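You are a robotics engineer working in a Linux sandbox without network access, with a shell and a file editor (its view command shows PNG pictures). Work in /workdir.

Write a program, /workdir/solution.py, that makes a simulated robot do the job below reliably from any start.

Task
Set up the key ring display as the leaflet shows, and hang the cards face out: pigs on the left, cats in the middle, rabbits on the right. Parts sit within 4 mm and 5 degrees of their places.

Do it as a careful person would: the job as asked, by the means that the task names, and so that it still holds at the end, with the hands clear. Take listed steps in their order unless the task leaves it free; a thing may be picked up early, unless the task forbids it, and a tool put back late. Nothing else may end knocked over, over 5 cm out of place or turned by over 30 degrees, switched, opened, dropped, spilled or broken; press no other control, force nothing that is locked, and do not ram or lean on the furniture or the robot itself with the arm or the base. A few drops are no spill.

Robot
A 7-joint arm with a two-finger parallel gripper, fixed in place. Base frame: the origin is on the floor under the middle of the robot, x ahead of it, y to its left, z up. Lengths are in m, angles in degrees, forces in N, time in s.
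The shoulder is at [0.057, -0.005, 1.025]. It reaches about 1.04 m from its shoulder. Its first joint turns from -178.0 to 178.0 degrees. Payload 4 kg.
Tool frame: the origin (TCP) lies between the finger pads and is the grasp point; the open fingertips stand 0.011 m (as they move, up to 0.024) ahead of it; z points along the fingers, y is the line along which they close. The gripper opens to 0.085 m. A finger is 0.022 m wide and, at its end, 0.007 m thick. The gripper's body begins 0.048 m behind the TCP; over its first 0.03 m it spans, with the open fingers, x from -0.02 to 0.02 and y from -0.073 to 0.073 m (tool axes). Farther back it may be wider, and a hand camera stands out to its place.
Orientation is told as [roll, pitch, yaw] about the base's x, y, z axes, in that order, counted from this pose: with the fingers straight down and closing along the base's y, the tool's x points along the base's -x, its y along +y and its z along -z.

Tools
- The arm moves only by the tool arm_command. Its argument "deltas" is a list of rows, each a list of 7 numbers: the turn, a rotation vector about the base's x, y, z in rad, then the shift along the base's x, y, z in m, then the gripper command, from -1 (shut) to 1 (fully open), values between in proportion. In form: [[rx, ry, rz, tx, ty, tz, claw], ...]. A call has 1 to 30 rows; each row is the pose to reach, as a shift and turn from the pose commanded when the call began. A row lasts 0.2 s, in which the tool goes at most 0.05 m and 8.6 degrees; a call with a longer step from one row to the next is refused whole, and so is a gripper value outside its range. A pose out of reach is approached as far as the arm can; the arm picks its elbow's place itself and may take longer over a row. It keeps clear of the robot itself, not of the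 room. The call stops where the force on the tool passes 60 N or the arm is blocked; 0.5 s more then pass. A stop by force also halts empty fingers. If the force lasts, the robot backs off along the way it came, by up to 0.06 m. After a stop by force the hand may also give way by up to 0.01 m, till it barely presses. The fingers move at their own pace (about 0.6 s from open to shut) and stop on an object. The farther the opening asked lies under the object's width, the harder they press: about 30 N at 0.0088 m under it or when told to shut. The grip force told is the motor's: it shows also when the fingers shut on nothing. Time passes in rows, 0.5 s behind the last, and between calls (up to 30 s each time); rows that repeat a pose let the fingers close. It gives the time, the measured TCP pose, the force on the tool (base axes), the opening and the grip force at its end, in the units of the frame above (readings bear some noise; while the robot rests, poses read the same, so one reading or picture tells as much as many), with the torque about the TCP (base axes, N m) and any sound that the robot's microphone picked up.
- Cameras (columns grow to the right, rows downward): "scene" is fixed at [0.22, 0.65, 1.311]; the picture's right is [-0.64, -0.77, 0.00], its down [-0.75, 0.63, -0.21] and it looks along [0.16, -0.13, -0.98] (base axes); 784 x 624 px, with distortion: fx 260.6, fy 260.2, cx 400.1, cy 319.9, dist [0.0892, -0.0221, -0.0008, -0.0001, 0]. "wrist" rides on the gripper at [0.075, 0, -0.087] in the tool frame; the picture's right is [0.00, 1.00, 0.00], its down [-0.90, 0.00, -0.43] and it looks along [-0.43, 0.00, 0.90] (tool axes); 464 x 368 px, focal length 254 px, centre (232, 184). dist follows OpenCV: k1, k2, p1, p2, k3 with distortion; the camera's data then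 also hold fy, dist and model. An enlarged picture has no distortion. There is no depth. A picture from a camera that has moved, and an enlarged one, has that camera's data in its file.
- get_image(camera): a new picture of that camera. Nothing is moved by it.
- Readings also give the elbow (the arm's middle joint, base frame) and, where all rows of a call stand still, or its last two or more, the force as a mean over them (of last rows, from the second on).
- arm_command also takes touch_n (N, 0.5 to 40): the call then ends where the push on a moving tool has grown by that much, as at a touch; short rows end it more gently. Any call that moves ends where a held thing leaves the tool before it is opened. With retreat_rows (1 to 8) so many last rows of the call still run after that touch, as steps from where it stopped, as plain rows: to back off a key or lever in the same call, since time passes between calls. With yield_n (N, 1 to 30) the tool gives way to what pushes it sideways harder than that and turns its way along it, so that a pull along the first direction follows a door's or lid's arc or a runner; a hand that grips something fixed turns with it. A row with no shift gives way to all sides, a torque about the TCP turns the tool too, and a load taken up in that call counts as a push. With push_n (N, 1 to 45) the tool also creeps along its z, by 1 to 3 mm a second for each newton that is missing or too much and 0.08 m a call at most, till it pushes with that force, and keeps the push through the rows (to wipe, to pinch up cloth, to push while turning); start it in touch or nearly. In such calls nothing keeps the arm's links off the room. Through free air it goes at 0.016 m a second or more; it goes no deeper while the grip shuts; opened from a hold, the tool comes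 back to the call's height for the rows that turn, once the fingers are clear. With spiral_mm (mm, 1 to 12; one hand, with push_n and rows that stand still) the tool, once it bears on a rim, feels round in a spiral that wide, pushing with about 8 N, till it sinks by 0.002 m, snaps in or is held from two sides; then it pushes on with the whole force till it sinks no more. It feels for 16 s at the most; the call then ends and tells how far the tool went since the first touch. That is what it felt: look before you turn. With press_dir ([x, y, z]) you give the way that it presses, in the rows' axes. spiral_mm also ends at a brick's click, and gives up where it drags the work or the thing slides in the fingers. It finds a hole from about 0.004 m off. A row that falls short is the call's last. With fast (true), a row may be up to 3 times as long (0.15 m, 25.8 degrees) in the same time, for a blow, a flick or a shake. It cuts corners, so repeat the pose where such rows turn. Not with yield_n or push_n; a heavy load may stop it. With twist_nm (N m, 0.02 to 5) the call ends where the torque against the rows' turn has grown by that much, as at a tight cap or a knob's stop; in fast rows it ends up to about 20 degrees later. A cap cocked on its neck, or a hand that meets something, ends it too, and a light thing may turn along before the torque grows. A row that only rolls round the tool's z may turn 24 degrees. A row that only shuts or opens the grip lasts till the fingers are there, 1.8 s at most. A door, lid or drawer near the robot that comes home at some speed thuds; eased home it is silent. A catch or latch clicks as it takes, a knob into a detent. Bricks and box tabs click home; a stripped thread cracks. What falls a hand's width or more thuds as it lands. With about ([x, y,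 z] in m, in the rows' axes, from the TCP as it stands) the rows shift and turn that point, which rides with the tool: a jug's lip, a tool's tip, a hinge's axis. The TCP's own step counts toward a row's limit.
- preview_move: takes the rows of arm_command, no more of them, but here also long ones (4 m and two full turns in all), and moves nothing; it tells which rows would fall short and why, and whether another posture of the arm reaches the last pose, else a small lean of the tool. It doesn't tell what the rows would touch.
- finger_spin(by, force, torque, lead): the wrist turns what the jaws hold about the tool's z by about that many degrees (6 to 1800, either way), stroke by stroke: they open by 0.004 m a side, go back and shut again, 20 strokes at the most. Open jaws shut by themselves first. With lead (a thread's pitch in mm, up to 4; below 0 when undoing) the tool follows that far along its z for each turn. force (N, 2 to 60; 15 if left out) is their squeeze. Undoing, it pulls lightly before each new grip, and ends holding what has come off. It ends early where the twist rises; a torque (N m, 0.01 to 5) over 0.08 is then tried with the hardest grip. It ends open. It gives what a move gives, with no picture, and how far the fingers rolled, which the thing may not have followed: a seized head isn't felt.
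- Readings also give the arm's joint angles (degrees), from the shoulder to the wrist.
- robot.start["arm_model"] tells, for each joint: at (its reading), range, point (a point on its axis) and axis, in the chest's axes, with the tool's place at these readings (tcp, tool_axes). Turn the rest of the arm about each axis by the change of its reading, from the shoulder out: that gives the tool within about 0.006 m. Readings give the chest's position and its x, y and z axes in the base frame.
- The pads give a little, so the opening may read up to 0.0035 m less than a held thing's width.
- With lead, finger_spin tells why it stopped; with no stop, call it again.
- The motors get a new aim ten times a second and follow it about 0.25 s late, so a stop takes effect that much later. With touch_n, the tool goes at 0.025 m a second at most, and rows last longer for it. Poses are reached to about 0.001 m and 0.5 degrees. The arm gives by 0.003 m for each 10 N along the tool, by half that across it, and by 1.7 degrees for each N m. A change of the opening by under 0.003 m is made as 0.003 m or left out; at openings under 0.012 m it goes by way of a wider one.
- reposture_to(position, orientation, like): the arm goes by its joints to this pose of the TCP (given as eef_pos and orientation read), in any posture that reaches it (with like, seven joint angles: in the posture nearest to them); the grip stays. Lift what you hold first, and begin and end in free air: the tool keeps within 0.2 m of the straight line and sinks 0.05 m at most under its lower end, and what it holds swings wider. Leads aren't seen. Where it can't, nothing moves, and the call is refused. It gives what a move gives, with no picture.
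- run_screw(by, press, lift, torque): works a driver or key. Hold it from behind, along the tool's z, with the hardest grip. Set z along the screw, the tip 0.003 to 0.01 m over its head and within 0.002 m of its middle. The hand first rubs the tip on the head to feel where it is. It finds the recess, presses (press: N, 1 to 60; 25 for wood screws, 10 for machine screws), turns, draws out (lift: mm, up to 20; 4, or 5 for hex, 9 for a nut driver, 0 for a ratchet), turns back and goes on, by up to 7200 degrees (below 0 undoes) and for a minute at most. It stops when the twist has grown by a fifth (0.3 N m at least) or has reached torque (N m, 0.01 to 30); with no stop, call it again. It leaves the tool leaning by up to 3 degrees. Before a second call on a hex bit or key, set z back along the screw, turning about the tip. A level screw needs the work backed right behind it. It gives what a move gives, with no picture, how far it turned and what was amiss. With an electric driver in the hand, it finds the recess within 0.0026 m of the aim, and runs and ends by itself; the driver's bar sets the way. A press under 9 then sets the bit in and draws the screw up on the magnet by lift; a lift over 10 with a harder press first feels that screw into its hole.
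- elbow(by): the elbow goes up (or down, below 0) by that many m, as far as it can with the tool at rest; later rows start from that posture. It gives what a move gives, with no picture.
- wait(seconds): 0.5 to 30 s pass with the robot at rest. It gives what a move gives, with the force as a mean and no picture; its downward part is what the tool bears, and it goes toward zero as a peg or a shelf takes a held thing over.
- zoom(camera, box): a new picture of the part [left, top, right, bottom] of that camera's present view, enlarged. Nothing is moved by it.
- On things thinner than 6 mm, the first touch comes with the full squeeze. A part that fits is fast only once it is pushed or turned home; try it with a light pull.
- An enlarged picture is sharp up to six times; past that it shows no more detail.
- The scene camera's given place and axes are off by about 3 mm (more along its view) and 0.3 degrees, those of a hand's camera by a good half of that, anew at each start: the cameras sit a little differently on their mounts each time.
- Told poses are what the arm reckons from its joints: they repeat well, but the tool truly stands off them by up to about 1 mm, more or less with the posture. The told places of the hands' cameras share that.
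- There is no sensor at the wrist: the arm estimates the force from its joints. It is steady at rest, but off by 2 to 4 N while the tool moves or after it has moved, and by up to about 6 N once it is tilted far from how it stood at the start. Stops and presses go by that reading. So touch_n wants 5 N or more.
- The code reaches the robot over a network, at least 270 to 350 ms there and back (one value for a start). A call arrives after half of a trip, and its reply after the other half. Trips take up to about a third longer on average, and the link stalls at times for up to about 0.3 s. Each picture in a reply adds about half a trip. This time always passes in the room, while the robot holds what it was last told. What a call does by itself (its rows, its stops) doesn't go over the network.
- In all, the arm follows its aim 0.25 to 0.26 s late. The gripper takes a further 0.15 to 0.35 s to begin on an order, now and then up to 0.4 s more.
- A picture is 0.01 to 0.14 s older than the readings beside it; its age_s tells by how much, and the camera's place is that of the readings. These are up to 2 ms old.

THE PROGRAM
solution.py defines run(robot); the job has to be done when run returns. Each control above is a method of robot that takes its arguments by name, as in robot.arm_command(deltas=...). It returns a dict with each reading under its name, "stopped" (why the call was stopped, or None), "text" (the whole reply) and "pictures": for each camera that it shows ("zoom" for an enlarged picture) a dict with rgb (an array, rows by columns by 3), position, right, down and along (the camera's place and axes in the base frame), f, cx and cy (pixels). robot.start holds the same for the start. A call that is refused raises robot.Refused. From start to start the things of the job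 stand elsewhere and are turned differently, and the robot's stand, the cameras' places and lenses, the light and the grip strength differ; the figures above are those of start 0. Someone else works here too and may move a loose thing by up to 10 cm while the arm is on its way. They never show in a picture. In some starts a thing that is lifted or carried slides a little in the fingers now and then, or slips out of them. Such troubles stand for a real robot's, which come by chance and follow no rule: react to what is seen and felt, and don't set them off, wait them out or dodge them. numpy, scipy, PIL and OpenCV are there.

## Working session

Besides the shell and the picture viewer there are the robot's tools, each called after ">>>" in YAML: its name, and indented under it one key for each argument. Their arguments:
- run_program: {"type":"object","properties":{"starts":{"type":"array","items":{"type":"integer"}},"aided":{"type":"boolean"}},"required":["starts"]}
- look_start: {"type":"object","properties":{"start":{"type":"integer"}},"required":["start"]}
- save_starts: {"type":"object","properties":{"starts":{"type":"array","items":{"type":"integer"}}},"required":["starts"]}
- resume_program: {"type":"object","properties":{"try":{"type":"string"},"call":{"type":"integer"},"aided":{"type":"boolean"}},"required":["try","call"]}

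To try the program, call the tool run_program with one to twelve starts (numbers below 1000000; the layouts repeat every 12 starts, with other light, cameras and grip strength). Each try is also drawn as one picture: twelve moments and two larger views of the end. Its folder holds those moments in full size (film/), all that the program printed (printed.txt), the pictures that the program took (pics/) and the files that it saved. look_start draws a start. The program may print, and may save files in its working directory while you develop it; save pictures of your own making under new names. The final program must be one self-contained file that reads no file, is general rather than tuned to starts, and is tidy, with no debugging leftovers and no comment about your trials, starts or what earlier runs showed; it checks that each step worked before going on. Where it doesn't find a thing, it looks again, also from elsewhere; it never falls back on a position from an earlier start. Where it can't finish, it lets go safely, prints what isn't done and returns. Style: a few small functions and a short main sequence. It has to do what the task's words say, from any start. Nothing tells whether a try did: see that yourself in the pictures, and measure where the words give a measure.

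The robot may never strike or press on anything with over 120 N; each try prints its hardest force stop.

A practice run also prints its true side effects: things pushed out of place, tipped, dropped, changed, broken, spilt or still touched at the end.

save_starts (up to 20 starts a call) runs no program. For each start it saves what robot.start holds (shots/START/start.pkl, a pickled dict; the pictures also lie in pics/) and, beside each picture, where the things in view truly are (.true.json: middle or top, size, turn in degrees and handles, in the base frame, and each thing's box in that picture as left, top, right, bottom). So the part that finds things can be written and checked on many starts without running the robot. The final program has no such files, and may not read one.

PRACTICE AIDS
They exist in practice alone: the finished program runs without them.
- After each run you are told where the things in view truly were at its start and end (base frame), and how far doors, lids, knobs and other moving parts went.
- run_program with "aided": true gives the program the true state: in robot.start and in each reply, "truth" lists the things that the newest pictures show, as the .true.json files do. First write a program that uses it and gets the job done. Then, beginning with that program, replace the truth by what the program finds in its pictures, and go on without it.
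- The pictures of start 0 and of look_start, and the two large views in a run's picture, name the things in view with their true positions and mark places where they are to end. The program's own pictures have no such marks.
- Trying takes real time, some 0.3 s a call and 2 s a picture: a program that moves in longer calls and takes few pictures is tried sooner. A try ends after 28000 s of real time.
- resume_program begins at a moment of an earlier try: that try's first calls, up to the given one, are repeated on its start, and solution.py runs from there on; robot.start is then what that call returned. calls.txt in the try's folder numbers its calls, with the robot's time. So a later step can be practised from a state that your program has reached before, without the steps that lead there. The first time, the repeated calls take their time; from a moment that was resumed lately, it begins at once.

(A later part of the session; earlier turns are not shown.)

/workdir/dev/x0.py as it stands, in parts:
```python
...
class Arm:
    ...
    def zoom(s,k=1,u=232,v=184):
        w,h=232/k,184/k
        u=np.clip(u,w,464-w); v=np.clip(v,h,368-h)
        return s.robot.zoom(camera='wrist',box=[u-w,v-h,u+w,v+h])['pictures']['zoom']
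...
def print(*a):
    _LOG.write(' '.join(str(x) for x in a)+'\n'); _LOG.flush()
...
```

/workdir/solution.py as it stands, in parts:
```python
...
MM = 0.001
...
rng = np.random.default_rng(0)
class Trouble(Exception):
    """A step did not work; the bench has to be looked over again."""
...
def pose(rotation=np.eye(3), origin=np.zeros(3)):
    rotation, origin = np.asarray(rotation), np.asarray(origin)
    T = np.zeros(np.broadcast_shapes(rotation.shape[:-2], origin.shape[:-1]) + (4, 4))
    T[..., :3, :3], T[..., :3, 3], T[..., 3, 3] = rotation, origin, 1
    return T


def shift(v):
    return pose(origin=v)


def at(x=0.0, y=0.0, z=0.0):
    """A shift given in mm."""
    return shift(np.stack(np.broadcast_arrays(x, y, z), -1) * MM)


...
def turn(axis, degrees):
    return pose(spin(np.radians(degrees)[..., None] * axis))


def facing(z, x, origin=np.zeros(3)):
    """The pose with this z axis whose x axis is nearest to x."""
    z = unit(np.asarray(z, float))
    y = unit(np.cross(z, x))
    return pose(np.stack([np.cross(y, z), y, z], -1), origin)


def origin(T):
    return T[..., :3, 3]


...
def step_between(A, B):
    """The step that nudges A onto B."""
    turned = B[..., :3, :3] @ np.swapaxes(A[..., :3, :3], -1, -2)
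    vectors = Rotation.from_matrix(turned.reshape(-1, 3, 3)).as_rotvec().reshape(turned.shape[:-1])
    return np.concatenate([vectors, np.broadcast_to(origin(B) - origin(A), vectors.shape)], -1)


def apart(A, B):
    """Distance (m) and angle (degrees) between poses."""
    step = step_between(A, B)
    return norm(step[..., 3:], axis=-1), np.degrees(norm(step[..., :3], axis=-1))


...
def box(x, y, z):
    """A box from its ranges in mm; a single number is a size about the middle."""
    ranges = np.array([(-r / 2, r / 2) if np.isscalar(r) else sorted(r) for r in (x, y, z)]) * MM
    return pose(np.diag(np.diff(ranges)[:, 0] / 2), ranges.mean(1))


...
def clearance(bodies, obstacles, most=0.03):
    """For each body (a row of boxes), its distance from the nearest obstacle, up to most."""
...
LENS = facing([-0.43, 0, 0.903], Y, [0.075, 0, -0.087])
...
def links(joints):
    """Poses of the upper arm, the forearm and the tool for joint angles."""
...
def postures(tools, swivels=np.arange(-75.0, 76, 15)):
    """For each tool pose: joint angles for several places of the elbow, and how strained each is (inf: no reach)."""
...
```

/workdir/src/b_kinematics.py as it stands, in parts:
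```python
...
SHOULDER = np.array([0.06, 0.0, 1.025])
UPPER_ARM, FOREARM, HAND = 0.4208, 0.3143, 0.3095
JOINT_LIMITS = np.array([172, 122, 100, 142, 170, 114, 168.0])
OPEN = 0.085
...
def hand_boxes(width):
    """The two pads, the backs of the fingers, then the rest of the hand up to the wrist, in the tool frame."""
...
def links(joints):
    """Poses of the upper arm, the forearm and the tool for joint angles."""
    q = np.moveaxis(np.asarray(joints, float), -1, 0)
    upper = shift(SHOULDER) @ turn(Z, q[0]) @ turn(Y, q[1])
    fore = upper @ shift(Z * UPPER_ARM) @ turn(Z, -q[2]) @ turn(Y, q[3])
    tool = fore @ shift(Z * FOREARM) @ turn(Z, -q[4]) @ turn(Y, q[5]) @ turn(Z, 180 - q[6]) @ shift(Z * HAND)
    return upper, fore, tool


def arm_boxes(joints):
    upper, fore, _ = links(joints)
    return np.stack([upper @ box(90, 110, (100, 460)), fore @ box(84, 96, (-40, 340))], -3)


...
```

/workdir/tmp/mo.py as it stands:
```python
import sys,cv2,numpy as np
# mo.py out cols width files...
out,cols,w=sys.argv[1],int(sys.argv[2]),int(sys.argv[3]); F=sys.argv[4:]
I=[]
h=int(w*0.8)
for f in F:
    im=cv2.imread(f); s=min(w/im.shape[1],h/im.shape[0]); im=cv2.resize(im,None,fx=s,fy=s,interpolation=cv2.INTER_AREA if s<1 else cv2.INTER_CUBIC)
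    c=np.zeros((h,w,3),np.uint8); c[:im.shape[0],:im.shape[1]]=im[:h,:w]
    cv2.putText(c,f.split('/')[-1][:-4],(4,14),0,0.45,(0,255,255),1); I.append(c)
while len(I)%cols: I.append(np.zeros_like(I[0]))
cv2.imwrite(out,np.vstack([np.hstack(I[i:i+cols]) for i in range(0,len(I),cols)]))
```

```bash
cd /workdir && python3 tmp/mo.py tmp/a.png 4 464 runs/006_start2/pics/0[0-9][0-9]_zoom.png && python3 tmp/mo.py tmp/b.png 3 640 runs/003_start2/pics/00[1-5]_zoom.png
```

```text
(no output)
```

View /workdir/tmp/a.png

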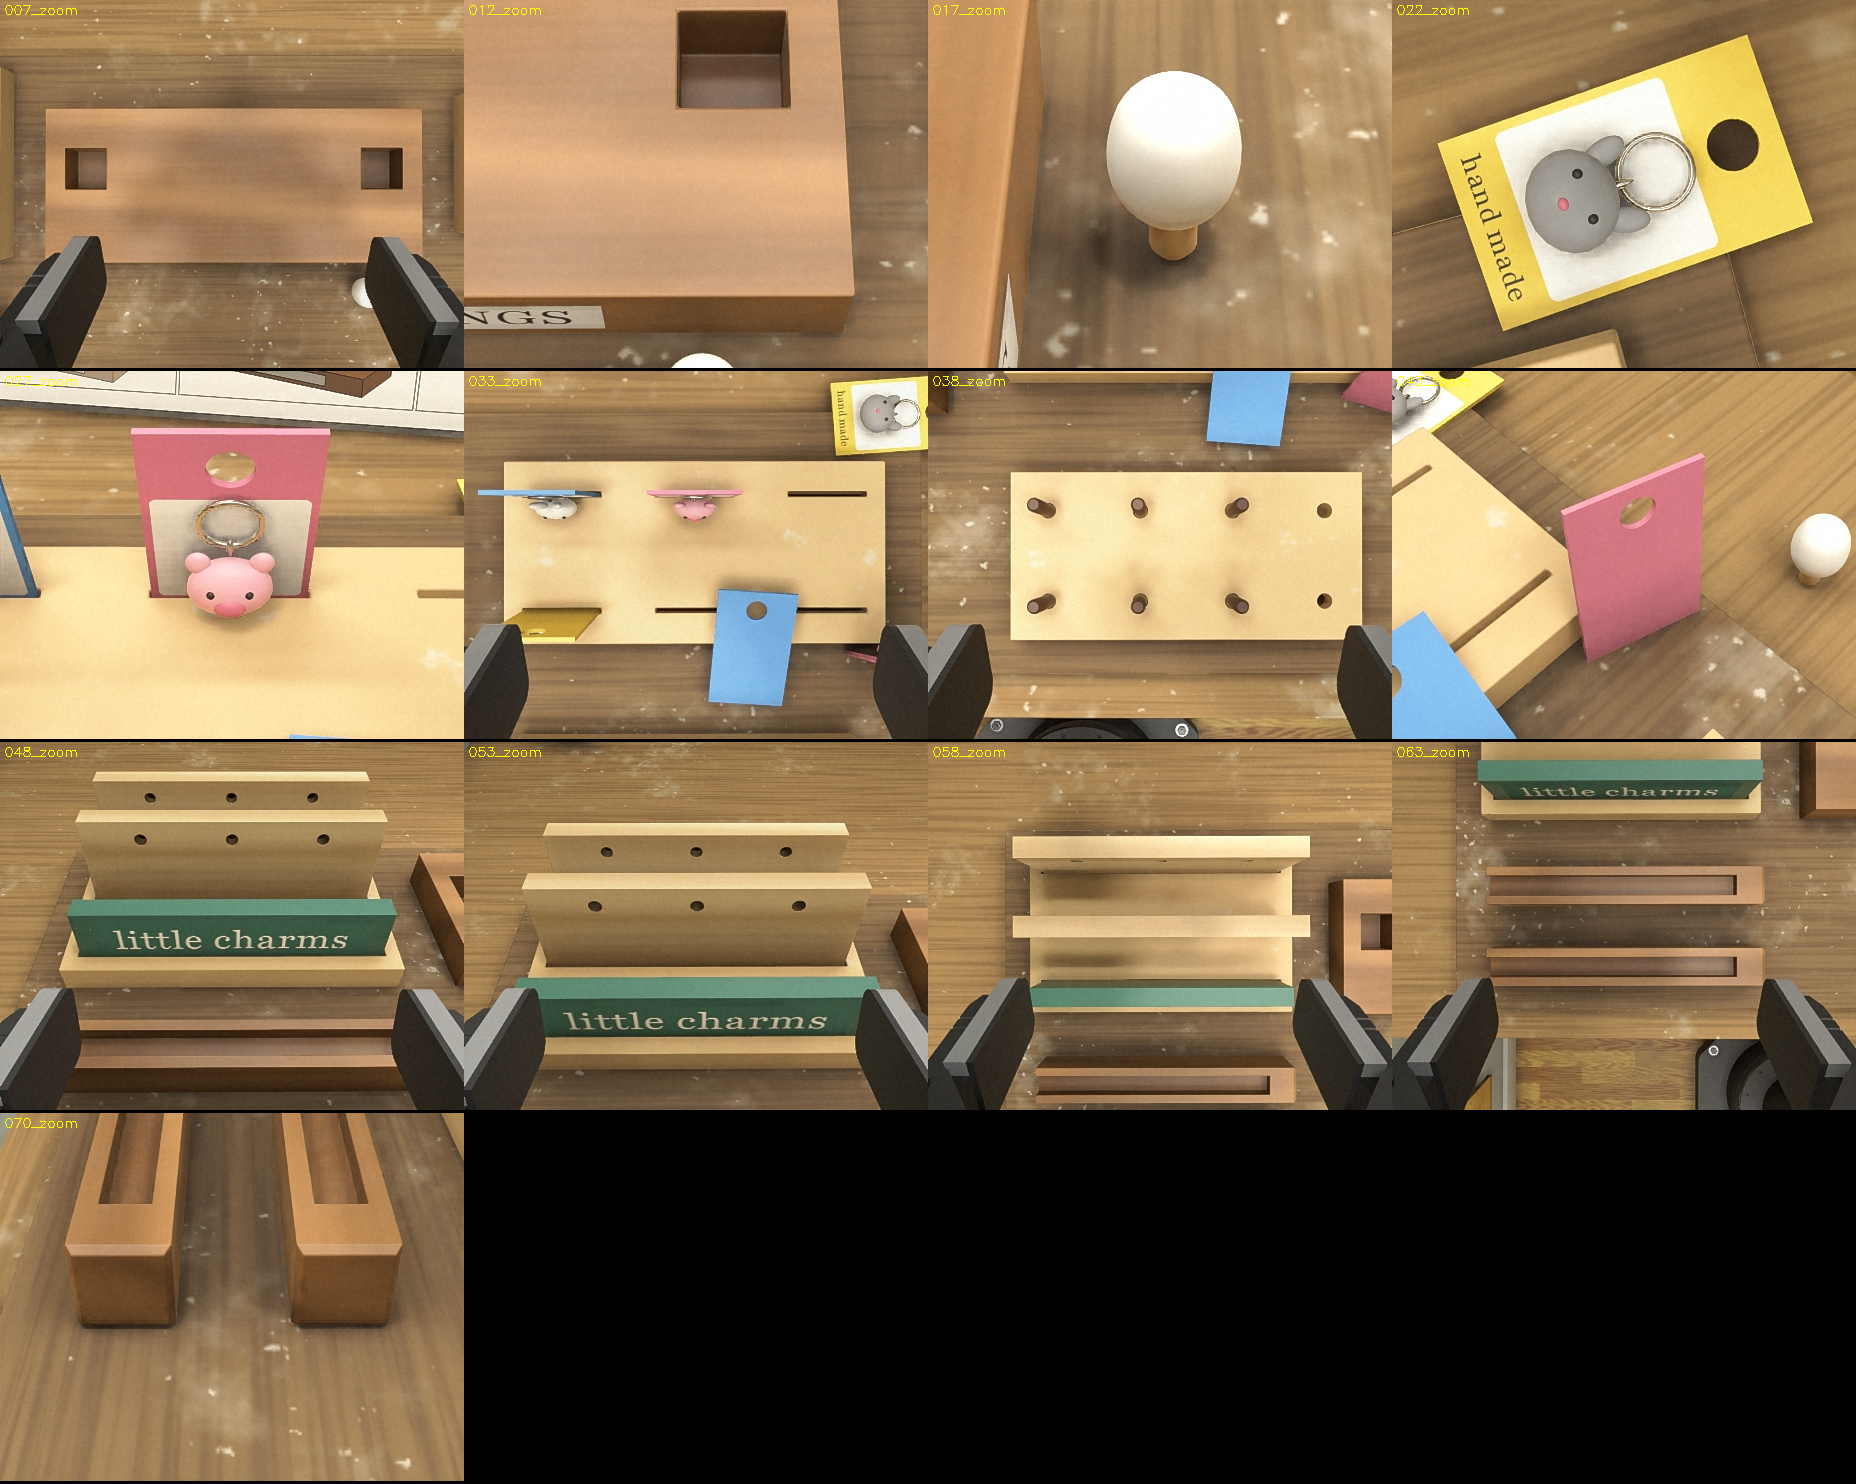

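View /workdir/tmp/b.png

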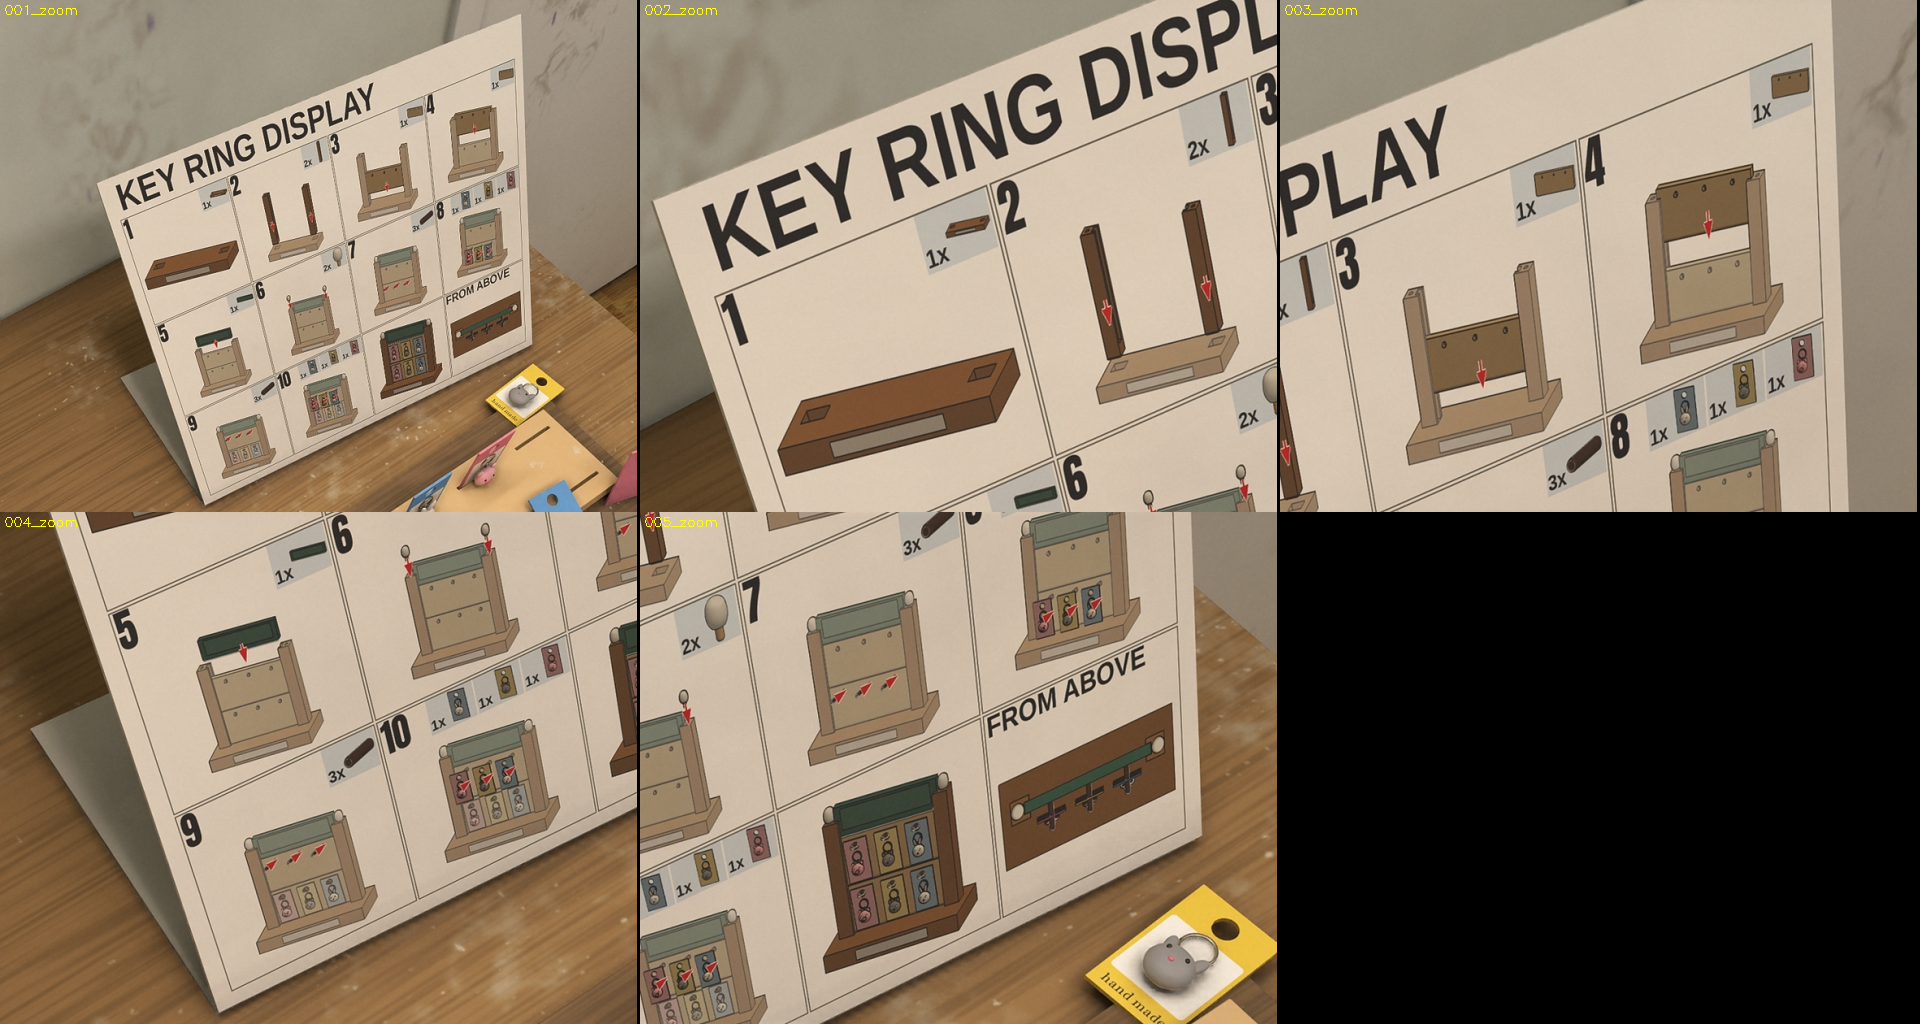

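```bash
cd /workdir && cat > dev/mast.py <<'EOF'
import pickle,traceback
R0=np.diag([-1.,1,-1])
def run(robot):
  try:
    st={'r':robot.start}
    def go(T):
        q,s=postures(T[None]); i=(s[0]+0.002*np.abs(q[0]-st['r']['joint angles']).max(1)).argmin(); q=q[0][i]
        print(np.round(q),s[0][i])
        st['r']=robot.reposture_to(position=origin(T).tolist(),orientation=Rotation.from_matrix(T[:3,:3]@R0).as_euler('xyz',degrees=True).tolist(),like=list(q))
    out=[]
    for eye,tgt in (((0.42,0.0,1.25),(-0.06,0.2,1.3)),((0.35,0.42,1.2),(-0.06,0.15,1.3)),((0.3,-0.3,1.25),(0,0.3,1.4))):
        eye,tgt=np.array(eye),np.array(tgt)
        C=[facing(tgt-eye,Z,eye)@turn(Z,a)@inv(LENS) for a in range(0,360,30)]
        q,s=postures(np.array(C)); i=s.min(1).argmin()
        try:
            go(C[i]); p=robot.get_image(camera='wrist')['pictures']['wrist']; out.append(p)
        except robot.Refused as e: print(str(e)[:200])
    print({k:v for k,v in p.items() if k!='rgb'}); print({k:v for k,v in st['r'].items() if k not in('pictures','text')})
    pickle.dump(out,open('out.pkl','wb'))
  except Exception as e: print(repr(e))
EOF
cat src/a_* src/b_* dev/mast.py > solution.py
```

```text
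(no output)
```

>>> run_program:
  starts: [10]

```text
start 10: the program ran to its end; ended at 1 s after 3 calls; force stops 0; side effects: none; picture: runs/011_start10/film.png
truly, at the start (base frame, m): display plinth middle [0.35, 0.441, 0.764], turned 23.0 degrees; grooved post middle [0.067, 0.573, 0.764], turned -114.0 degrees; grooved post middle [0.114, 0.618, 0.764], turned -114.0 degrees; peg panel middle [0.249, 0.752, 0.797], turned -46.0 degrees; dark wooden peg middle [0.455, 0.255, 0.78], turned -46.0 degrees; pig key ring card middle [0.634, 0.304, 0.792], turned -46.0 degrees; dark wooden peg middle [0.493, 0.215, 0.78], turned -46.0 degrees; cat key ring card middle [0.689, 0.246, 0.792], turned -46.0 degrees; dark wooden peg middle [0.531, 0.175, 0.78], turned -46.0 degrees; rabbit key ring card middle [0.639, 0.45, 0.744], turned 134.0 degrees; peg panel middle [0.209, 0.714, 0.797], turned -46.0 degrees; dark wooden peg middle [0.416, 0.218, 0.78], turned -46.0 degrees; pig key ring card middle [0.594, 0.193, 0.756], turned -136.0 degrees; dark wooden peg middle [0.454, 0.178, 0.78], turned -46.0 degrees; cat key ring card middle [0.471, 0.344, 0.756], turned 164.0 degrees; dark wooden peg middle [0.492, 0.138, 0.78], turned -46.0 degrees
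truly, at the end (base frame, m): display plinth middle [0.35, 0.441, 0.764], turned 23.0 degrees; grooved post middle [0.067, 0.573, 0.764], turned -114.0 degrees; grooved post middle [0.114, 0.618, 0.764], turned -114.0 degrees; peg panel middle [0.249, 0.752, 0.797], turned -46.0 degrees; dark wooden peg middle [0.455, 0.255, 0.78], turned -46.0 degrees; pig key ring card middle [0.634, 0.304, 0.792], turned -46.0 degrees; dark wooden peg middle [0.493, 0.215, 0.78], turned -46.0 degrees; cat key ring card middle [0.689, 0.246, 0.792], turned -46.0 degrees; dark wooden peg middle [0.531, 0.175, 0.78], turned -46.0 degrees; rabbit key ring card middle [0.639, 0.45, 0.744], turned 134.0 degrees; peg panel middle [0.209, 0.714, 0.797], turned -46.0 degrees; dark wooden peg middle [0.416, 0.218, 0.78], turned -46.0 degrees; pig key ring card middle [0.594, 0.193, 0.756], turned -136.0 degrees; dark wooden peg middle [0.454, 0.178, 0.78], turned -46.0 degrees; cat key ring card middle [0.471, 0.344, 0.756], turned 164.0 degrees; dark wooden peg middle [0.492, 0.138, 0.78], turned -46.0 degrees
[-55.  74. -83.  97. -41. 106.  57.] 0.9597346632865822
it found no way there; nothing moved
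[ 62.  79.  98.   0.  91. 158. 103.] inf
it found no way there; nothing moved
[-107.   72.  -85.   87.  -43.  113.   16.] 1.2117126868225427
it found no way there; nothing moved
UnboundLocalError("cannot access local variable 'p' where it is not associated with a value")
```

```bash
cd /workdir && cat > dev/mast.py <<'EOF'
import pickle,traceback
R0=np.diag([-1.,1,-1])
def hop(robot,st,q,depth=0):
    T=links(q)[2]
    try:
        st['r']=robot.reposture_to(position=origin(T).tolist(),orientation=Rotation.from_matrix(T[:3,:3]@R0).as_euler('xyz',degrees=True).tolist(),like=list(q))
    except robot.Refused as e:
        print('refused',depth,np.round(st['r']['joint angles']),np.round(q))
        if depth>2: raise
        hop(robot,st,(np.array(st['r']['joint angles'])+q)/2,depth+1); hop(robot,st,q,depth+1)
def run(robot):
  try:
    st={'r':robot.start}
    out=[]
    print(robot.start['joint angles'])
    for eye,tgt in (((0.35,0.1,1.15),(-0.06,0.2,1.35)),((0.3,0.4,1.15),(-0.06,0.15,1.35))):
        eye,tgt=np.array(eye),np.array(tgt)
        C=[facing(tgt-eye,Z,eye)@turn(Z,a)@inv(LENS) for a in range(0,360,30)]
        q,s=postures(np.array(C)); s=s+0.01*np.abs(q-st['r']['joint angles']).max(-1); i=np.unravel_index(s.argmin(),s.shape); print(s[i])
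        if not np.isfinite(s[i]): continue
        try:
            hop(robot,st,q[i]); p=robot.get_image(camera='wrist')['pictures']['wrist']; out.append(p)
        except robot.Refused as e: print(str(e)[:200])
    print({k:v for k,v in p.items() if k!='rgb'}); print({k:v for k,v in st['r'].items() if k not in('pictures','text')})
    pickle.dump(out,open('out.pkl','wb'))
  except Exception as e: print(repr(e))
EOF
cat src/a_* src/b_* dev/mast.py > solution.py
```

```text
(no output)
```

>>> run_program:
  starts: [10]

```text
start 10: the program ran to its end; ended at 48 s after 14 calls; force stops 2, the hardest at 72 N; side effects: show board is still touched; picture: runs/012_start10/film.png
truly, at the start (base frame, m): display plinth middle [0.35, 0.441, 0.764], turned 23.0 degrees; grooved post middle [0.067, 0.573, 0.764], turned -114.0 degrees; grooved post middle [0.114, 0.618, 0.764], turned -114.0 degrees; peg panel middle [0.249, 0.752, 0.797], turned -46.0 degrees; dark wooden peg middle [0.455, 0.255, 0.78], turned -46.0 degrees; pig key ring card middle [0.634, 0.304, 0.792], turned -46.0 degrees; dark wooden peg middle [0.493, 0.215, 0.78], turned -46.0 degrees; cat key ring card middle [0.689, 0.246, 0.792], turned -46.0 degrees; dark wooden peg middle [0.531, 0.175, 0.78], turned -46.0 degrees; rabbit key ring card middle [0.639, 0.45, 0.744], turned 134.0 degrees; peg panel middle [0.209, 0.714, 0.797], turned -46.0 degrees; dark wooden peg middle [0.416, 0.218, 0.78], turned -46.0 degrees; pig key ring card middle [0.594, 0.193, 0.756], turned -136.0 degrees; dark wooden peg middle [0.454, 0.178, 0.78], turned -46.0 degrees; cat key ring card middle [0.471, 0.344, 0.756], turned 164.0 degrees; dark wooden peg middle [0.492, 0.138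, 0.78], turned -46.0 degrees
truly, at the end (base frame, m): display plinth middle [0.386, 0.46, 0.764], turned 23.0 degrees; grooved post middle [0.067, 0.573, 0.764], turned -130.0 degrees; grooved post middle [0.114, 0.618, 0.764], turned -130.0 degrees; peg panel middle [0.249, 0.752, 0.797], turned -46.0 degrees; pig key ring card middle [0.634, 0.304, 0.792], turned -46.0 degrees; cat key ring card middle [0.689, 0.246, 0.792], turned -46.0 degrees; rabbit key ring card middle [0.639, 0.45, 0.744], turned 134.0 degrees; peg panel middle [0.209, 0.714, 0.797], turned -46.0 degrees; pig key ring card middle [0.594, 0.193, 0.756], turned -136.0 degrees; cat key ring card middle [0.471, 0.344, 0.756], turned 164.0 degrees; rabbit key ring card middle [0.532, 0.286, 0.76], turned 133.0 degrees; green header sign middle [0.19, 0.481, 0.775], turned -129.0 degrees; white clay finial middle [0.54, 0.217, 0.766], turned -54.0 degrees; white clay finial middle [0.33, 0.212, 0.757], turned -155.0 degrees; display ware board middle [0.358, 0.449, 0.744], turned -46.0 degrees; panel rack middle [0.209, 0.714, 0.759], turned -46.0 degrees
[127.5, -46.3, 76.9, 90.1, 45.6, 99.3, 133.3]
2.240791741301589
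refused 0 [128. -46.  77.  90.  46.  99. 133.] [-31.  90. -70. 118. -42.  97. 111.]
refused 1 [ 46.  22.   1. 104.   2.  98. 121.] [-31.  90. -70. 118. -42.  97. 111.]
refused 2 [  7.  57. -36. 110. -19.  97. 114.] [-31.  90. -70. 118. -42.  97. 111.]
refused 3 [   4.   61.  -25.  113.  145. -112.  -44.] [-31.  90. -70. 118. -42.  97. 111.]
it found no way there; nothing moved
2.09418319843941
refused 0 [   4.   61.  -25.  113.  145. -112.  -44.] [  12.   88.  -73.   87.  134. -107. -124.]
refused 1 [ 14.  70. -39.  99. -42. 116. 103.] [  12.   88.  -73.   87.  134. -107. -124.]
refused 2 [ 13.  67. -50. 103.   6.  50.  43.] [  12.   88.  -73.   87.  134. -107. -124.]
refused 3 [ 14.  64. -52. 106.  13.  44.  29.] [  12.   88.  -73.   87.  134. -107. -124.]
it found no way there; nothing moved
UnboundLocalError("cannot access local variable 'p' where it is not associated with a value")
```

View /workdir/runs/012_start10/film.png

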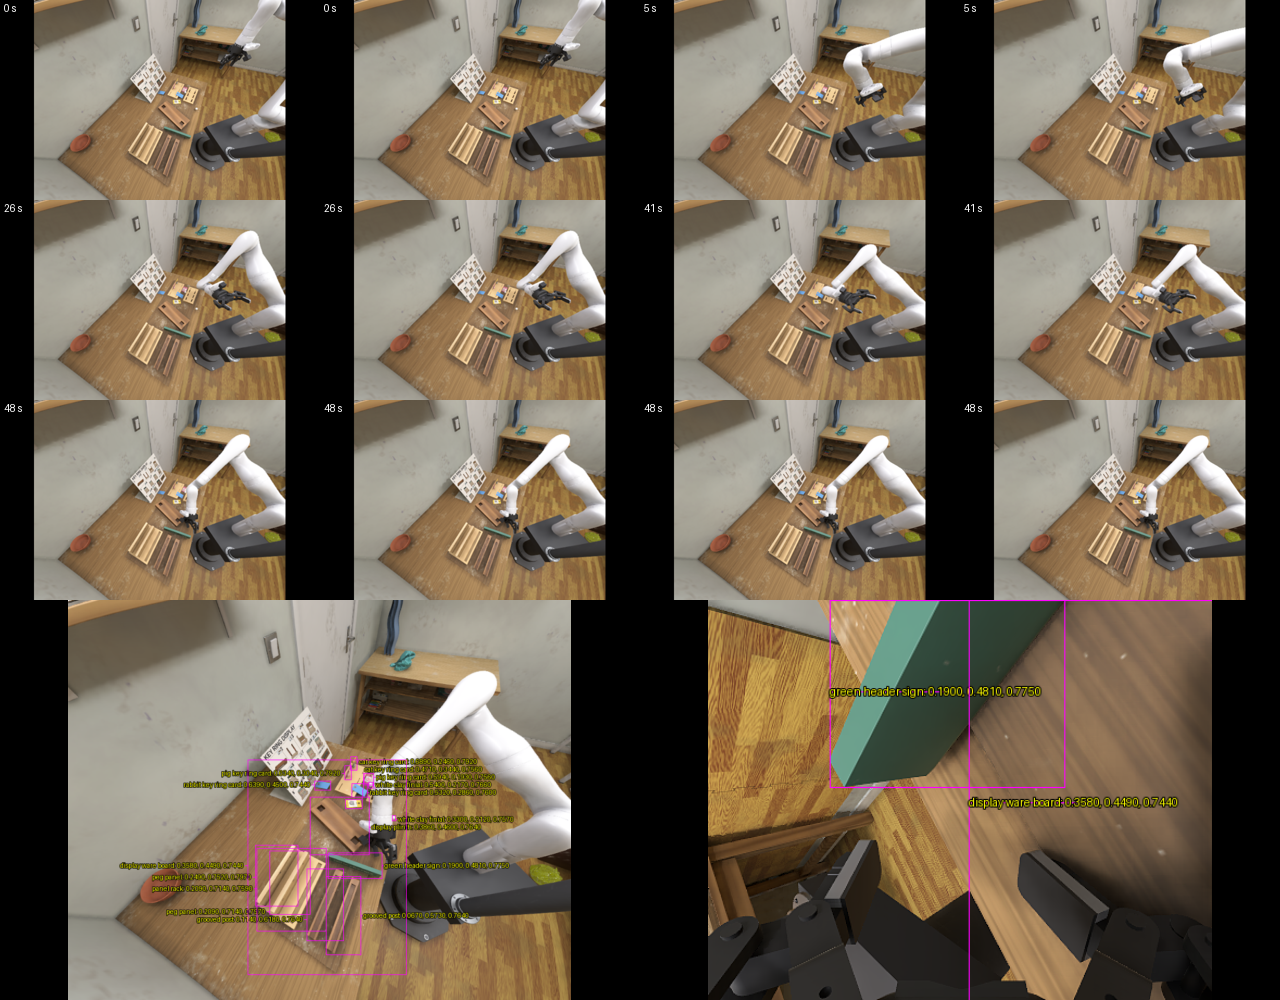

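```bash
cd /workdir && cat runs/012_start10/calls.txt; python3 -c "
import pickle,numpy as np
for s in range(12):
    d=pickle.load(open(f'shots/{s}/start.pkl','rb')); print(s,d['joint angles'],d['eef_pos'],d['orientation'],np.round(d['pictures']['scene']['position'],3))
print(d.keys()); print({k:v for k,v in d['pictures']['wrist'].items() if k!='rgb'}); print(d['arm_model'])
"
```

```text
1 4.8 s reposture_to
2 7.9 s reposture_to
3 25.7 s reposture_to
4 40.9 s reposture_to
5 45.3 s reposture_to
6 47.7 s reposture_to
0 [-32.7, 25.1, -64.4, 90.5, 22.9, 79.0, 146.0] [0.4534, 0.0767, 1.0412] [0.0, 0.0, 0.0] [0.22  0.65  1.311]
1 [31.6, 13.5, -6.7, 80.1, 1.5, 86.4, 142.0] [0.3889, 0.2457, 1.106] [0.1, -0.1, 0.1] [0.4   0.65  1.471]
2 [-19.4, 19.6, -55.4, 94.1, 16.6, 75.1, 141.2] [0.4189, 0.1432, 1.0344] [0.0, 0.0, 0.0] [0.05  0.5   1.475]
3 [85.2, 19.8, -2.4, 80.1, 0.9, 80.0, 92.4] [0.084, 0.4518, 1.0572] [0.1, -0.1, 0.1] [0.22  0.65  1.471]
4 [68.1, 18.3, -2.3, 86.4, 0.8, 75.3, 109.5] [0.2093, 0.4095, 1.035] [0.0, 0.0, 0.0] [0.4   0.5   1.471]
5 [41.5, 13.7, 0.1, 79.7, 0.0, 86.6, 138.6] [0.3694, 0.2743, 1.1052] [-0.1, 0.0, -0.1] [0.22  0.65  1.475]
6 [69.3, 18.8, -1.7, 87.7, 0.7, 73.5, 108.9] [0.2048, 0.4122, 1.0247] [0.0, -0.1, 0.0] [0.4   0.65  1.475]
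7 [58.5, 17.4, -0.1, 90.0, 0.0, 72.5, 121.4] [0.2806, 0.3642, 1.0223] [0.0, 0.0, 0.1] [0.4   0.5   1.315]
8 [74.4, 16.4, 11.9, 79.0, -3.2, 84.8, 117.7] [0.2358, 0.3957, 1.0903] [0.0, -0.1, 0.5] [0.4   0.65  1.311]
9 [59.6, 23.4, -0.6, 81.4, 0.2, 75.2, 119.8] [0.2944, 0.4088, 1.021] [0.0, 0.0, 0.0] [0.4   0.65  1.475]
10 [127.5, -46.3, 76.9, 90.1, 45.6, 99.3, 133.3] [0.4601, -0.0035, 1.066] [0.0, -0.1, 0.0] [0.05  0.65  1.471]
11 [-29.9, 21.7, -62.5, 80.4, 19.2, 89.1, 148.9] [0.452, 0.0855, 1.1063] [0.0, -0.1, 0.0] [0.22  0.65  1.471]
dict_keys(['stopped', 'text', 't', 'eef_pos', 'orientation', 'force', 'ft_torque', 'width', 'gripper_force', 'joint angles', 'elbow', 'chest position', 'chest axes', 'pictures', 'arm_model'])
{'position': array([0.3768, 0.0857, 1.1925]), 'right': array([ 2.e-03,  1.e+00, -1.e-04]), 'down': array([ 0.9012, -0.0018,  0.4335]), 'along': array([ 0.4335, -0.001 , -0.9012]), 'f': 254.0, 'cx': 232.0, 'cy': 184.0, 'age_s': 0.046}
{'at': [-29.92, 21.65, -62.54, 80.45, 19.17, 89.09, 148.85], 'range': [[-175.0, 175.0], [-126.0, 126.0], [-175.0, 175.0], [2.0, 145.0], [-175.0, 175.0], [-117.0, 117.0], [-175.0, 175.0]], 'point': [[0.06, 0.0, -0.1284], [0.0573, -0.0047, 0.0], [0.1214, -0.0489, 0.1955], [0.1856, -0.0825, 0.3932], [0.3609, 0.0305, 0.3924], [0.4515, 0.0854, 0.391], [0.4518, 0.0856, 0.2235]], 'axis': [[0.0, 0.0, 1.0], [0.4989, 0.8667, 0.0], [-0.3198, 0.1841, -0.9294], [-0.4848, 0.811, 0.3274], [-0.8559, -0.517, 0.0136], [-0.5171, 0.8559, -0.0009], [-0.0024, -0.0004, 1.0]], 'slides': [False, False, False, False, False, False, False], 'tcp': [0.4521, 0.0856, 0.0815], 'tool_axes': [[-1.0, 0.0002, -0.0024], [0.0002, 1.0, 0.0004], [0.0024, 0.0004, -1.0]]}
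```

```bash
cd /workdir && python3 - <<'EOF'
import re
p='src/b_kinematics.py'; s=open(p).read()
s=s.replace('''    upper = shift(SHOULDER) @ turn(Z, q[0]) @ turn(Y, q[1])
    fore = upper @ shift(Z * UPPER_ARM) @ turn(Z, -q[2]) @ turn(Y, q[3])
''','''    upper = shift(SHOULDER) @ turn(Z, q[0]) @ turn(Y, q[1]) @ at(y=-11.8)
    fore = upper @ shift(Z * UPPER_ARM) @ turn(Z, -q[2]) @ turn(Y, q[3]) @ at(y=12.8)
''')
s=s.rstrip()+'''


def reaching(tool, joints):
    """The joint angles near the given ones that reach this pose exactly."""
    for _ in range(3):
        tools = links(joints + np.eye(8, 7, -1))[2]
        slopes = step_between(tools[0], tools[1:]).T
        joints = joints + np.linalg.lstsq(slopes, step_between(tools[0], tool), rcond=0.01)[0]
    return joints


'''
open(p,'w').write(s)
EOF
cat > src/c_motion.py <<'EOF'
# ---------------------------------------------------------------- moving the arm

FLIP = np.diag([-1.0, 1, -1])
NO_BOXES = np.zeros((0, 4, 4))
STAND = np.array([box((-160, 130), (-100, 210), (600, 750)), box((10, 110), 100, (750, 1000)),
                  box((-160, -35), (90, 210), (750, 1700))])


def between(first, last, degrees=4):
    """Postures along the straight way in joint space."""
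    return np.linspace(first, last, int(np.abs(last - first).max() / degrees) + 2)


def swings_wide(first, last):
    """Whether the tool strays too far from the straight line for one reposture."""
    way = origin(links(between(first, last))[2])
    aside = norm(way - np.linspace(way[0], way[-1], len(way)), axis=1).max()
    return aside > 0.12 or way[:, 2].min() < min(way[0, 2], way[-1, 2]) - 0.03


class Arm:
    """The robot with its last readings, the opening asked of its fingers and the boxes of what it carries."""

    def __init__(self, robot):
        self.robot, self.asked, self.load = robot, OPEN, NO_BOXES
        self.note(robot.start)

    def note(self, reply):
        rotation = Rotation.from_euler("xyz", reply["orientation"], degrees=True).as_matrix()
        self.tool, self.joints = pose(rotation @ FLIP, reply["eef_pos"]), np.array(reply["joint angles"])
        self.width, self.force, self.reply = reply["width"], np.array(reply["force"]), reply
        return reply["stopped"]

    def rows(self, steps, **options):
        claw = float(np.clip(2 * self.asked / OPEN - 1, -1, 1))
        return self.note(self.robot.arm_command(deltas=[[*map(float, step), claw] for step in steps], **options))

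    def fingers(self, opening):
        self.asked = opening
        self.rows(np.zeros((4, 6)))

    def line(self, goal, pace=0.025, **options):
        """Go straight to a pose, by pace metres a row. Gives the reason if the move was stopped."""
        step = step_between(self.tool, goal)
        count = int(max(norm(step[3:]) / pace, np.degrees(norm(step[:3])) / 5)) + 1
        for first in range(0, count, 30):
            stopped = self.rows(step * np.arange(1, min(30, count - first) + 1)[:, None] / count, **options)
            if stopped:
                return stopped

    def go(self, goal, pace=0.025, within=0.5 * MM):
        """Go straight through free air, and make sure of having arrived."""
        for _ in range(3):
            if self.line(goal, pace):
                raise Trouble("the arm met something")
            distance, angle = apart(self.tool, goal)
            if distance < within and angle < 500 * within:
                return
        if distance > within + 2 * MM or angle > 2:
            raise Trouble("the arm fell short of a pose")

    def room(self, joints, obstacles):
        """How far hand, load and arm stay from the obstacles in each of these postures."""
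        carried = links(joints)[2][:, None] @ np.concatenate([hand_boxes(self.width), self.load])
        return clearance(np.concatenate([carried, arm_boxes(joints)], 1), np.concatenate([obstacles, STAND]))

    def route(self, goal, obstacles):
        """Postures from here to the goal with free straight ways between them, or None."""
        ends = np.array([self.joints, goal])
        needed = min(0.025, *self.room(ends, obstacles)) - 3 * MM

        def free(first, last):
            return self.room(between(first, last), obstacles).min() >= needed

        if free(*ends):
            return [goal]
        stops = ends[0] + rng.uniform(0, 1, (300, 1)) * (goal - ends[0])
        stops += rng.normal(size=(300, 7)) * rng.uniform(3, 35, (300, 1)) * [0.5, 0.7, 0.5, 0.7, 0.7, 0.7, 0.7]
        stops = stops[(np.abs(stops) < JOINT_LIMITS).all(1) & (stops[:, 3] > 10)]
        stops = stops[self.room(stops, obstacles) > 0.025]
        stops = stops[np.argsort(norm(stops - ends[0], axis=1) + norm(stops - goal, axis=1))]
        leaving, arriving = [], []
        for stop in stops[:80]:
            leaving += [stop] * int(free(ends[0], stop))
            arriving += [stop] * int(free(stop, goal))
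            if leaving and arriving and leaving[-1] is arriving[-1]:
                return [stop, goal]
        return next(([a, b, goal] for a in leaving[:6] for b in arriving[:6] if free(a, b)), None)

    def reposture(self, joints, splits=3):
        """Go by the joints, in halves where the way is too curved for one go."""
        if not (splits and swings_wide(self.joints, joints)):
            tool = links(joints)[2]
            with warnings.catch_warnings():
                warnings.simplefilter("ignore")
                angles = Rotation.from_matrix(tool[:3, :3] @ FLIP).as_euler("xyz", degrees=True)
            try:
                if self.note(self.robot.reposture_to(position=origin(tool).tolist(), orientation=angles.tolist(),
                                                     like=joints.tolist())):
                    raise Trouble("the arm met something on its way")
                return True
            except self.robot.Refused:
                splits = min(splits, 2)
        return splits and self.reposture((self.joints + joints) / 2, splits - 1) and self.reposture(joints, splits - 1)

    def travel(self, goal, obstacles, then=()):
        """Go round the obstacles to a pose, in a posture from which straight moves reach the poses in then."""
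        joints, strain = postures(np.array([goal, *then]))
        cost = strain.max(0) + 0.004 * np.abs(joints[0] - self.joints).max(1)
        cost += 0.02 * np.maximum(np.abs(np.diff(joints, axis=0)).max((0, 2), initial=0) - 45, 0)
        cost += 100 * np.maximum(0.02 - clearance(arm_boxes(joints[0]), np.concatenate([obstacles, STAND])), 0)
        for best in np.argsort(cost)[:min(5, np.isfinite(cost).sum())]:
            stops = self.route(reaching(goal, joints[0, best]), obstacles)
            if stops and all(self.reposture(stop) for stop in stops):
                return
        raise Trouble("the arm found no way")


EOF
cat > dev/e.py <<'EOF'
import pickle,traceback,time
def run(robot):
  try:
    arm=Arm(robot); T=robot.start['truth']
    L=open('log.txt','w')
    def hd(a): return turn(Z,a)[:3,0]
    def down(az,t): return turn(Z,az)@turn(Y,-t)@turn(X,180)
    P=[t for t in T if t['name']=='peg panel']; yaw=P[0]['yaw']; A,B=hd(yaw),hd(yaw+90)
    far=max((np.array(t['centre']) for t in P),key=lambda c:c@B)
    O=far+0.2956*A-0.1285*B; O[2]=0.749
    F=shift(O)@turn(Z,yaw)
    obst=np.array([F@box(2000,(-230,600),(-200,5)),F@box(900,400,(0,85)),F@box((120,700),(200,400),(0,330))])
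    def go(T):
        t=time.time(); arm.travel(T,obst); print(np.round(arm.joints),np.round(apart(arm.tool,T),4),np.round(apart(arm.tool,links(arm.joints)[2]),4),arm.reply['t'],round(time.time()-t,1),file=L,flush=True)
    out={'O':O,'yaw':yaw,'truth':T,'survey':[],'cal':[],'fing':[]}
    def Zm(box): return robot.zoom(camera='wrist',box=box)['pictures']['zoom']
    for s in (0.38,0.08,-0.25):
        R=down(yaw+90,30); go(shift(O+A*s-B*0.08+Z*0.48-R[:3,:3]@origin(LENS))@R)
        out['survey'].append(([Zm([u,v,u+232,v+184]) for u in (0,232) for v in (0,120)],arm.reply))
    c=O+0.29*A-0.089*B+Z*0.02
    for az,t in ((0,25),(100,10),(-100,10),(0,55)):
        R=down(yaw+90+az,t)
        try: go(shift(c-origin(R@LENS@shift(Z*0.3)))@R); out['cal'].append((Zm([116,92,348,276]),arm.reply))
        except Trouble as e: print(e,az,t,file=L)
    go(shift(c+Z*0.12)@down(yaw+90,20))
    for w in (0.085,0.046,0.02):
        arm.fingers(w); d=w/2/0.125*254
        out['fing'].append(([Zm([u-58,199,u+58,291]) for u in (int(232-d-8),int(232+d+8))],arm.reply))
    pickle.dump(out,open('out.pkl','wb'))
  except Exception as e: print(traceback.format_exc()[-600:])
EOF
cat src/a_* src/b_* src/c_* dev/e.py > solution.py
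```

```text
(no output)
```

>>> run_program:
  starts: [10]
  aided: true

```text
start 10: the program ran to its end; ended at 66 s after 37 calls; force stops 0; side effects: none; picture: runs/013_start10/film.png
truly, at the start (base frame, m): display plinth middle [0.35, 0.441, 0.764], turned 23.0 degrees; grooved post middle [0.067, 0.573, 0.764], turned -114.0 degrees; grooved post middle [0.114, 0.618, 0.764], turned -114.0 degrees; peg panel middle [0.249, 0.752, 0.797], turned -46.0 degrees; dark wooden peg middle [0.455, 0.255, 0.78], turned -46.0 degrees; pig key ring card middle [0.634, 0.304, 0.792], turned -46.0 degrees; dark wooden peg middle [0.493, 0.215, 0.78], turned -46.0 degrees; cat key ring card middle [0.689, 0.246, 0.792], turned -46.0 degrees; dark wooden peg middle [0.531, 0.175, 0.78], turned -46.0 degrees; rabbit key ring card middle [0.639, 0.45, 0.744], turned 134.0 degrees; peg panel middle [0.209, 0.714, 0.797], turned -46.0 degrees; dark wooden peg middle [0.416, 0.218, 0.78], turned -46.0 degrees; pig key ring card middle [0.594, 0.193, 0.756], turned -136.0 degrees; dark wooden peg middle [0.454, 0.178, 0.78], turned -46.0 degrees; cat key ring card middle [0.471, 0.344, 0.756], turned 164.0 degrees; dark wooden peg middle [0.492, 0.138, 0.78], turned -46.0 degrees
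truly, at the end (base frame, m): display plinth middle [0.35, 0.441, 0.764], turned 23.0 degrees; grooved post middle [0.067, 0.573, 0.764], turned -114.0 degrees; grooved post middle [0.114, 0.618, 0.764], turned -114.0 degrees; peg panel middle [0.249, 0.752, 0.797], turned -46.0 degrees; dark wooden peg middle [0.455, 0.255, 0.78], turned -46.0 degrees; pig key ring card middle [0.634, 0.304, 0.792], turned -46.0 degrees; dark wooden peg middle [0.493, 0.215, 0.78], turned -46.0 degrees; cat key ring card middle [0.689, 0.246, 0.792], turned -46.0 degrees; dark wooden peg middle [0.531, 0.175, 0.78], turned -46.0 degrees; rabbit key ring card middle [0.639, 0.45, 0.744], turned 134.0 degrees; peg panel middle [0.209, 0.714, 0.797], turned -46.0 degrees; dark wooden peg middle [0.416, 0.218, 0.78], turned -46.0 degrees; pig key ring card middle [0.594, 0.193, 0.756], turned -136.0 degrees; dark wooden peg middle [0.454, 0.178, 0.78], turned -46.0 degrees; cat key ring card middle [0.471, 0.344, 0.756], turned 164.0 degrees; dark wooden peg middle [0.492, 0.138, 0.78], turned -46.0 degrees
```

```bash
cd /workdir && d=$(ls -d runs/* | tail -1); cat $d/log.txt; grep -c repos $d/calls.txt
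```

```text
[ -0.  10.   0.  90. -24.  60.  53.] [0.0009 0.1414] [0.0008 0.038 ] 7.6 2.6
[ 48.  -4.  -3. 105.   4.  49.  -9.] [0.0006 0.2236] [0.0002 0.0864] 13.5 1.4
[ 77.  23. -31.  76.  40.  72. -69.] [0.0005 0.2236] [0.0011 0.0985] 22.6 3.1
[ 12.  12.  -0. 117. -25.  32.  51.] [0.0006 0.1414] [0.0007 0.0642] 31.4 2.2
[ 17.  29.  -3.  85.  -7.  72. 127.] [0.0006 0.2304] [0.0005 0.0945] 36.7 1.5
[ 27.  26.   1.  90.  10.  63. -86.] [0.0006 0.2571] [0.0005 0.0324] 48.9 3.6
the arm found no way 0 55
[ 16.  23.  -1. 114. -20.  26.  45.] [0.0003 0.2236] [0.0004 0.0763] 57.0 2.5
10
```

```bash
cd /workdir && cat > tmp/v.py <<'EOF'
import pickle,sys,cv2,numpy as np
o=pickle.load(open(sys.argv[1]+'/out.pkl','rb'))
S=[]
for tiles,r in o['survey']:
    im=np.zeros((608,928,3),np.uint8)
    for t in tiles:
        u=int(round(464-t['cx'])); v=int(round(368-t['cy'])); im[v:v+368,u:u+464]=t['rgb']
    S.append(im)
print([(t['f'],t['cx'],t['cy']) for t in tiles])
F=np.hstack([cv2.resize(t['rgb'],(309,245)) for ts,r in o['fing'] for t in ts[:1]]+[np.zeros((245,1,3),np.uint8)])
G=np.hstack([cv2.resize(t['rgb'],(309,245)) for ts,r in o['fing'] for t in ts[1:]]+[np.zeros((245,1,3),np.uint8)])
S.append(np.vstack([F,G,np.zeros((118,928,3),np.uint8)]))
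cv2.imwrite('tmp/a.png',np.vstack([np.hstack([S[2],S[1]]),np.hstack([S[0],S[3]])])[...,::-1])
EOF
python3 tmp/v.py runs/013_start10
```

```text
[(508.1, 464.0, 368.0), (508.1, 464.0, 128.0), (508.1, 0.0, 368.0), (508.1, 0.0, 128.0)]
```

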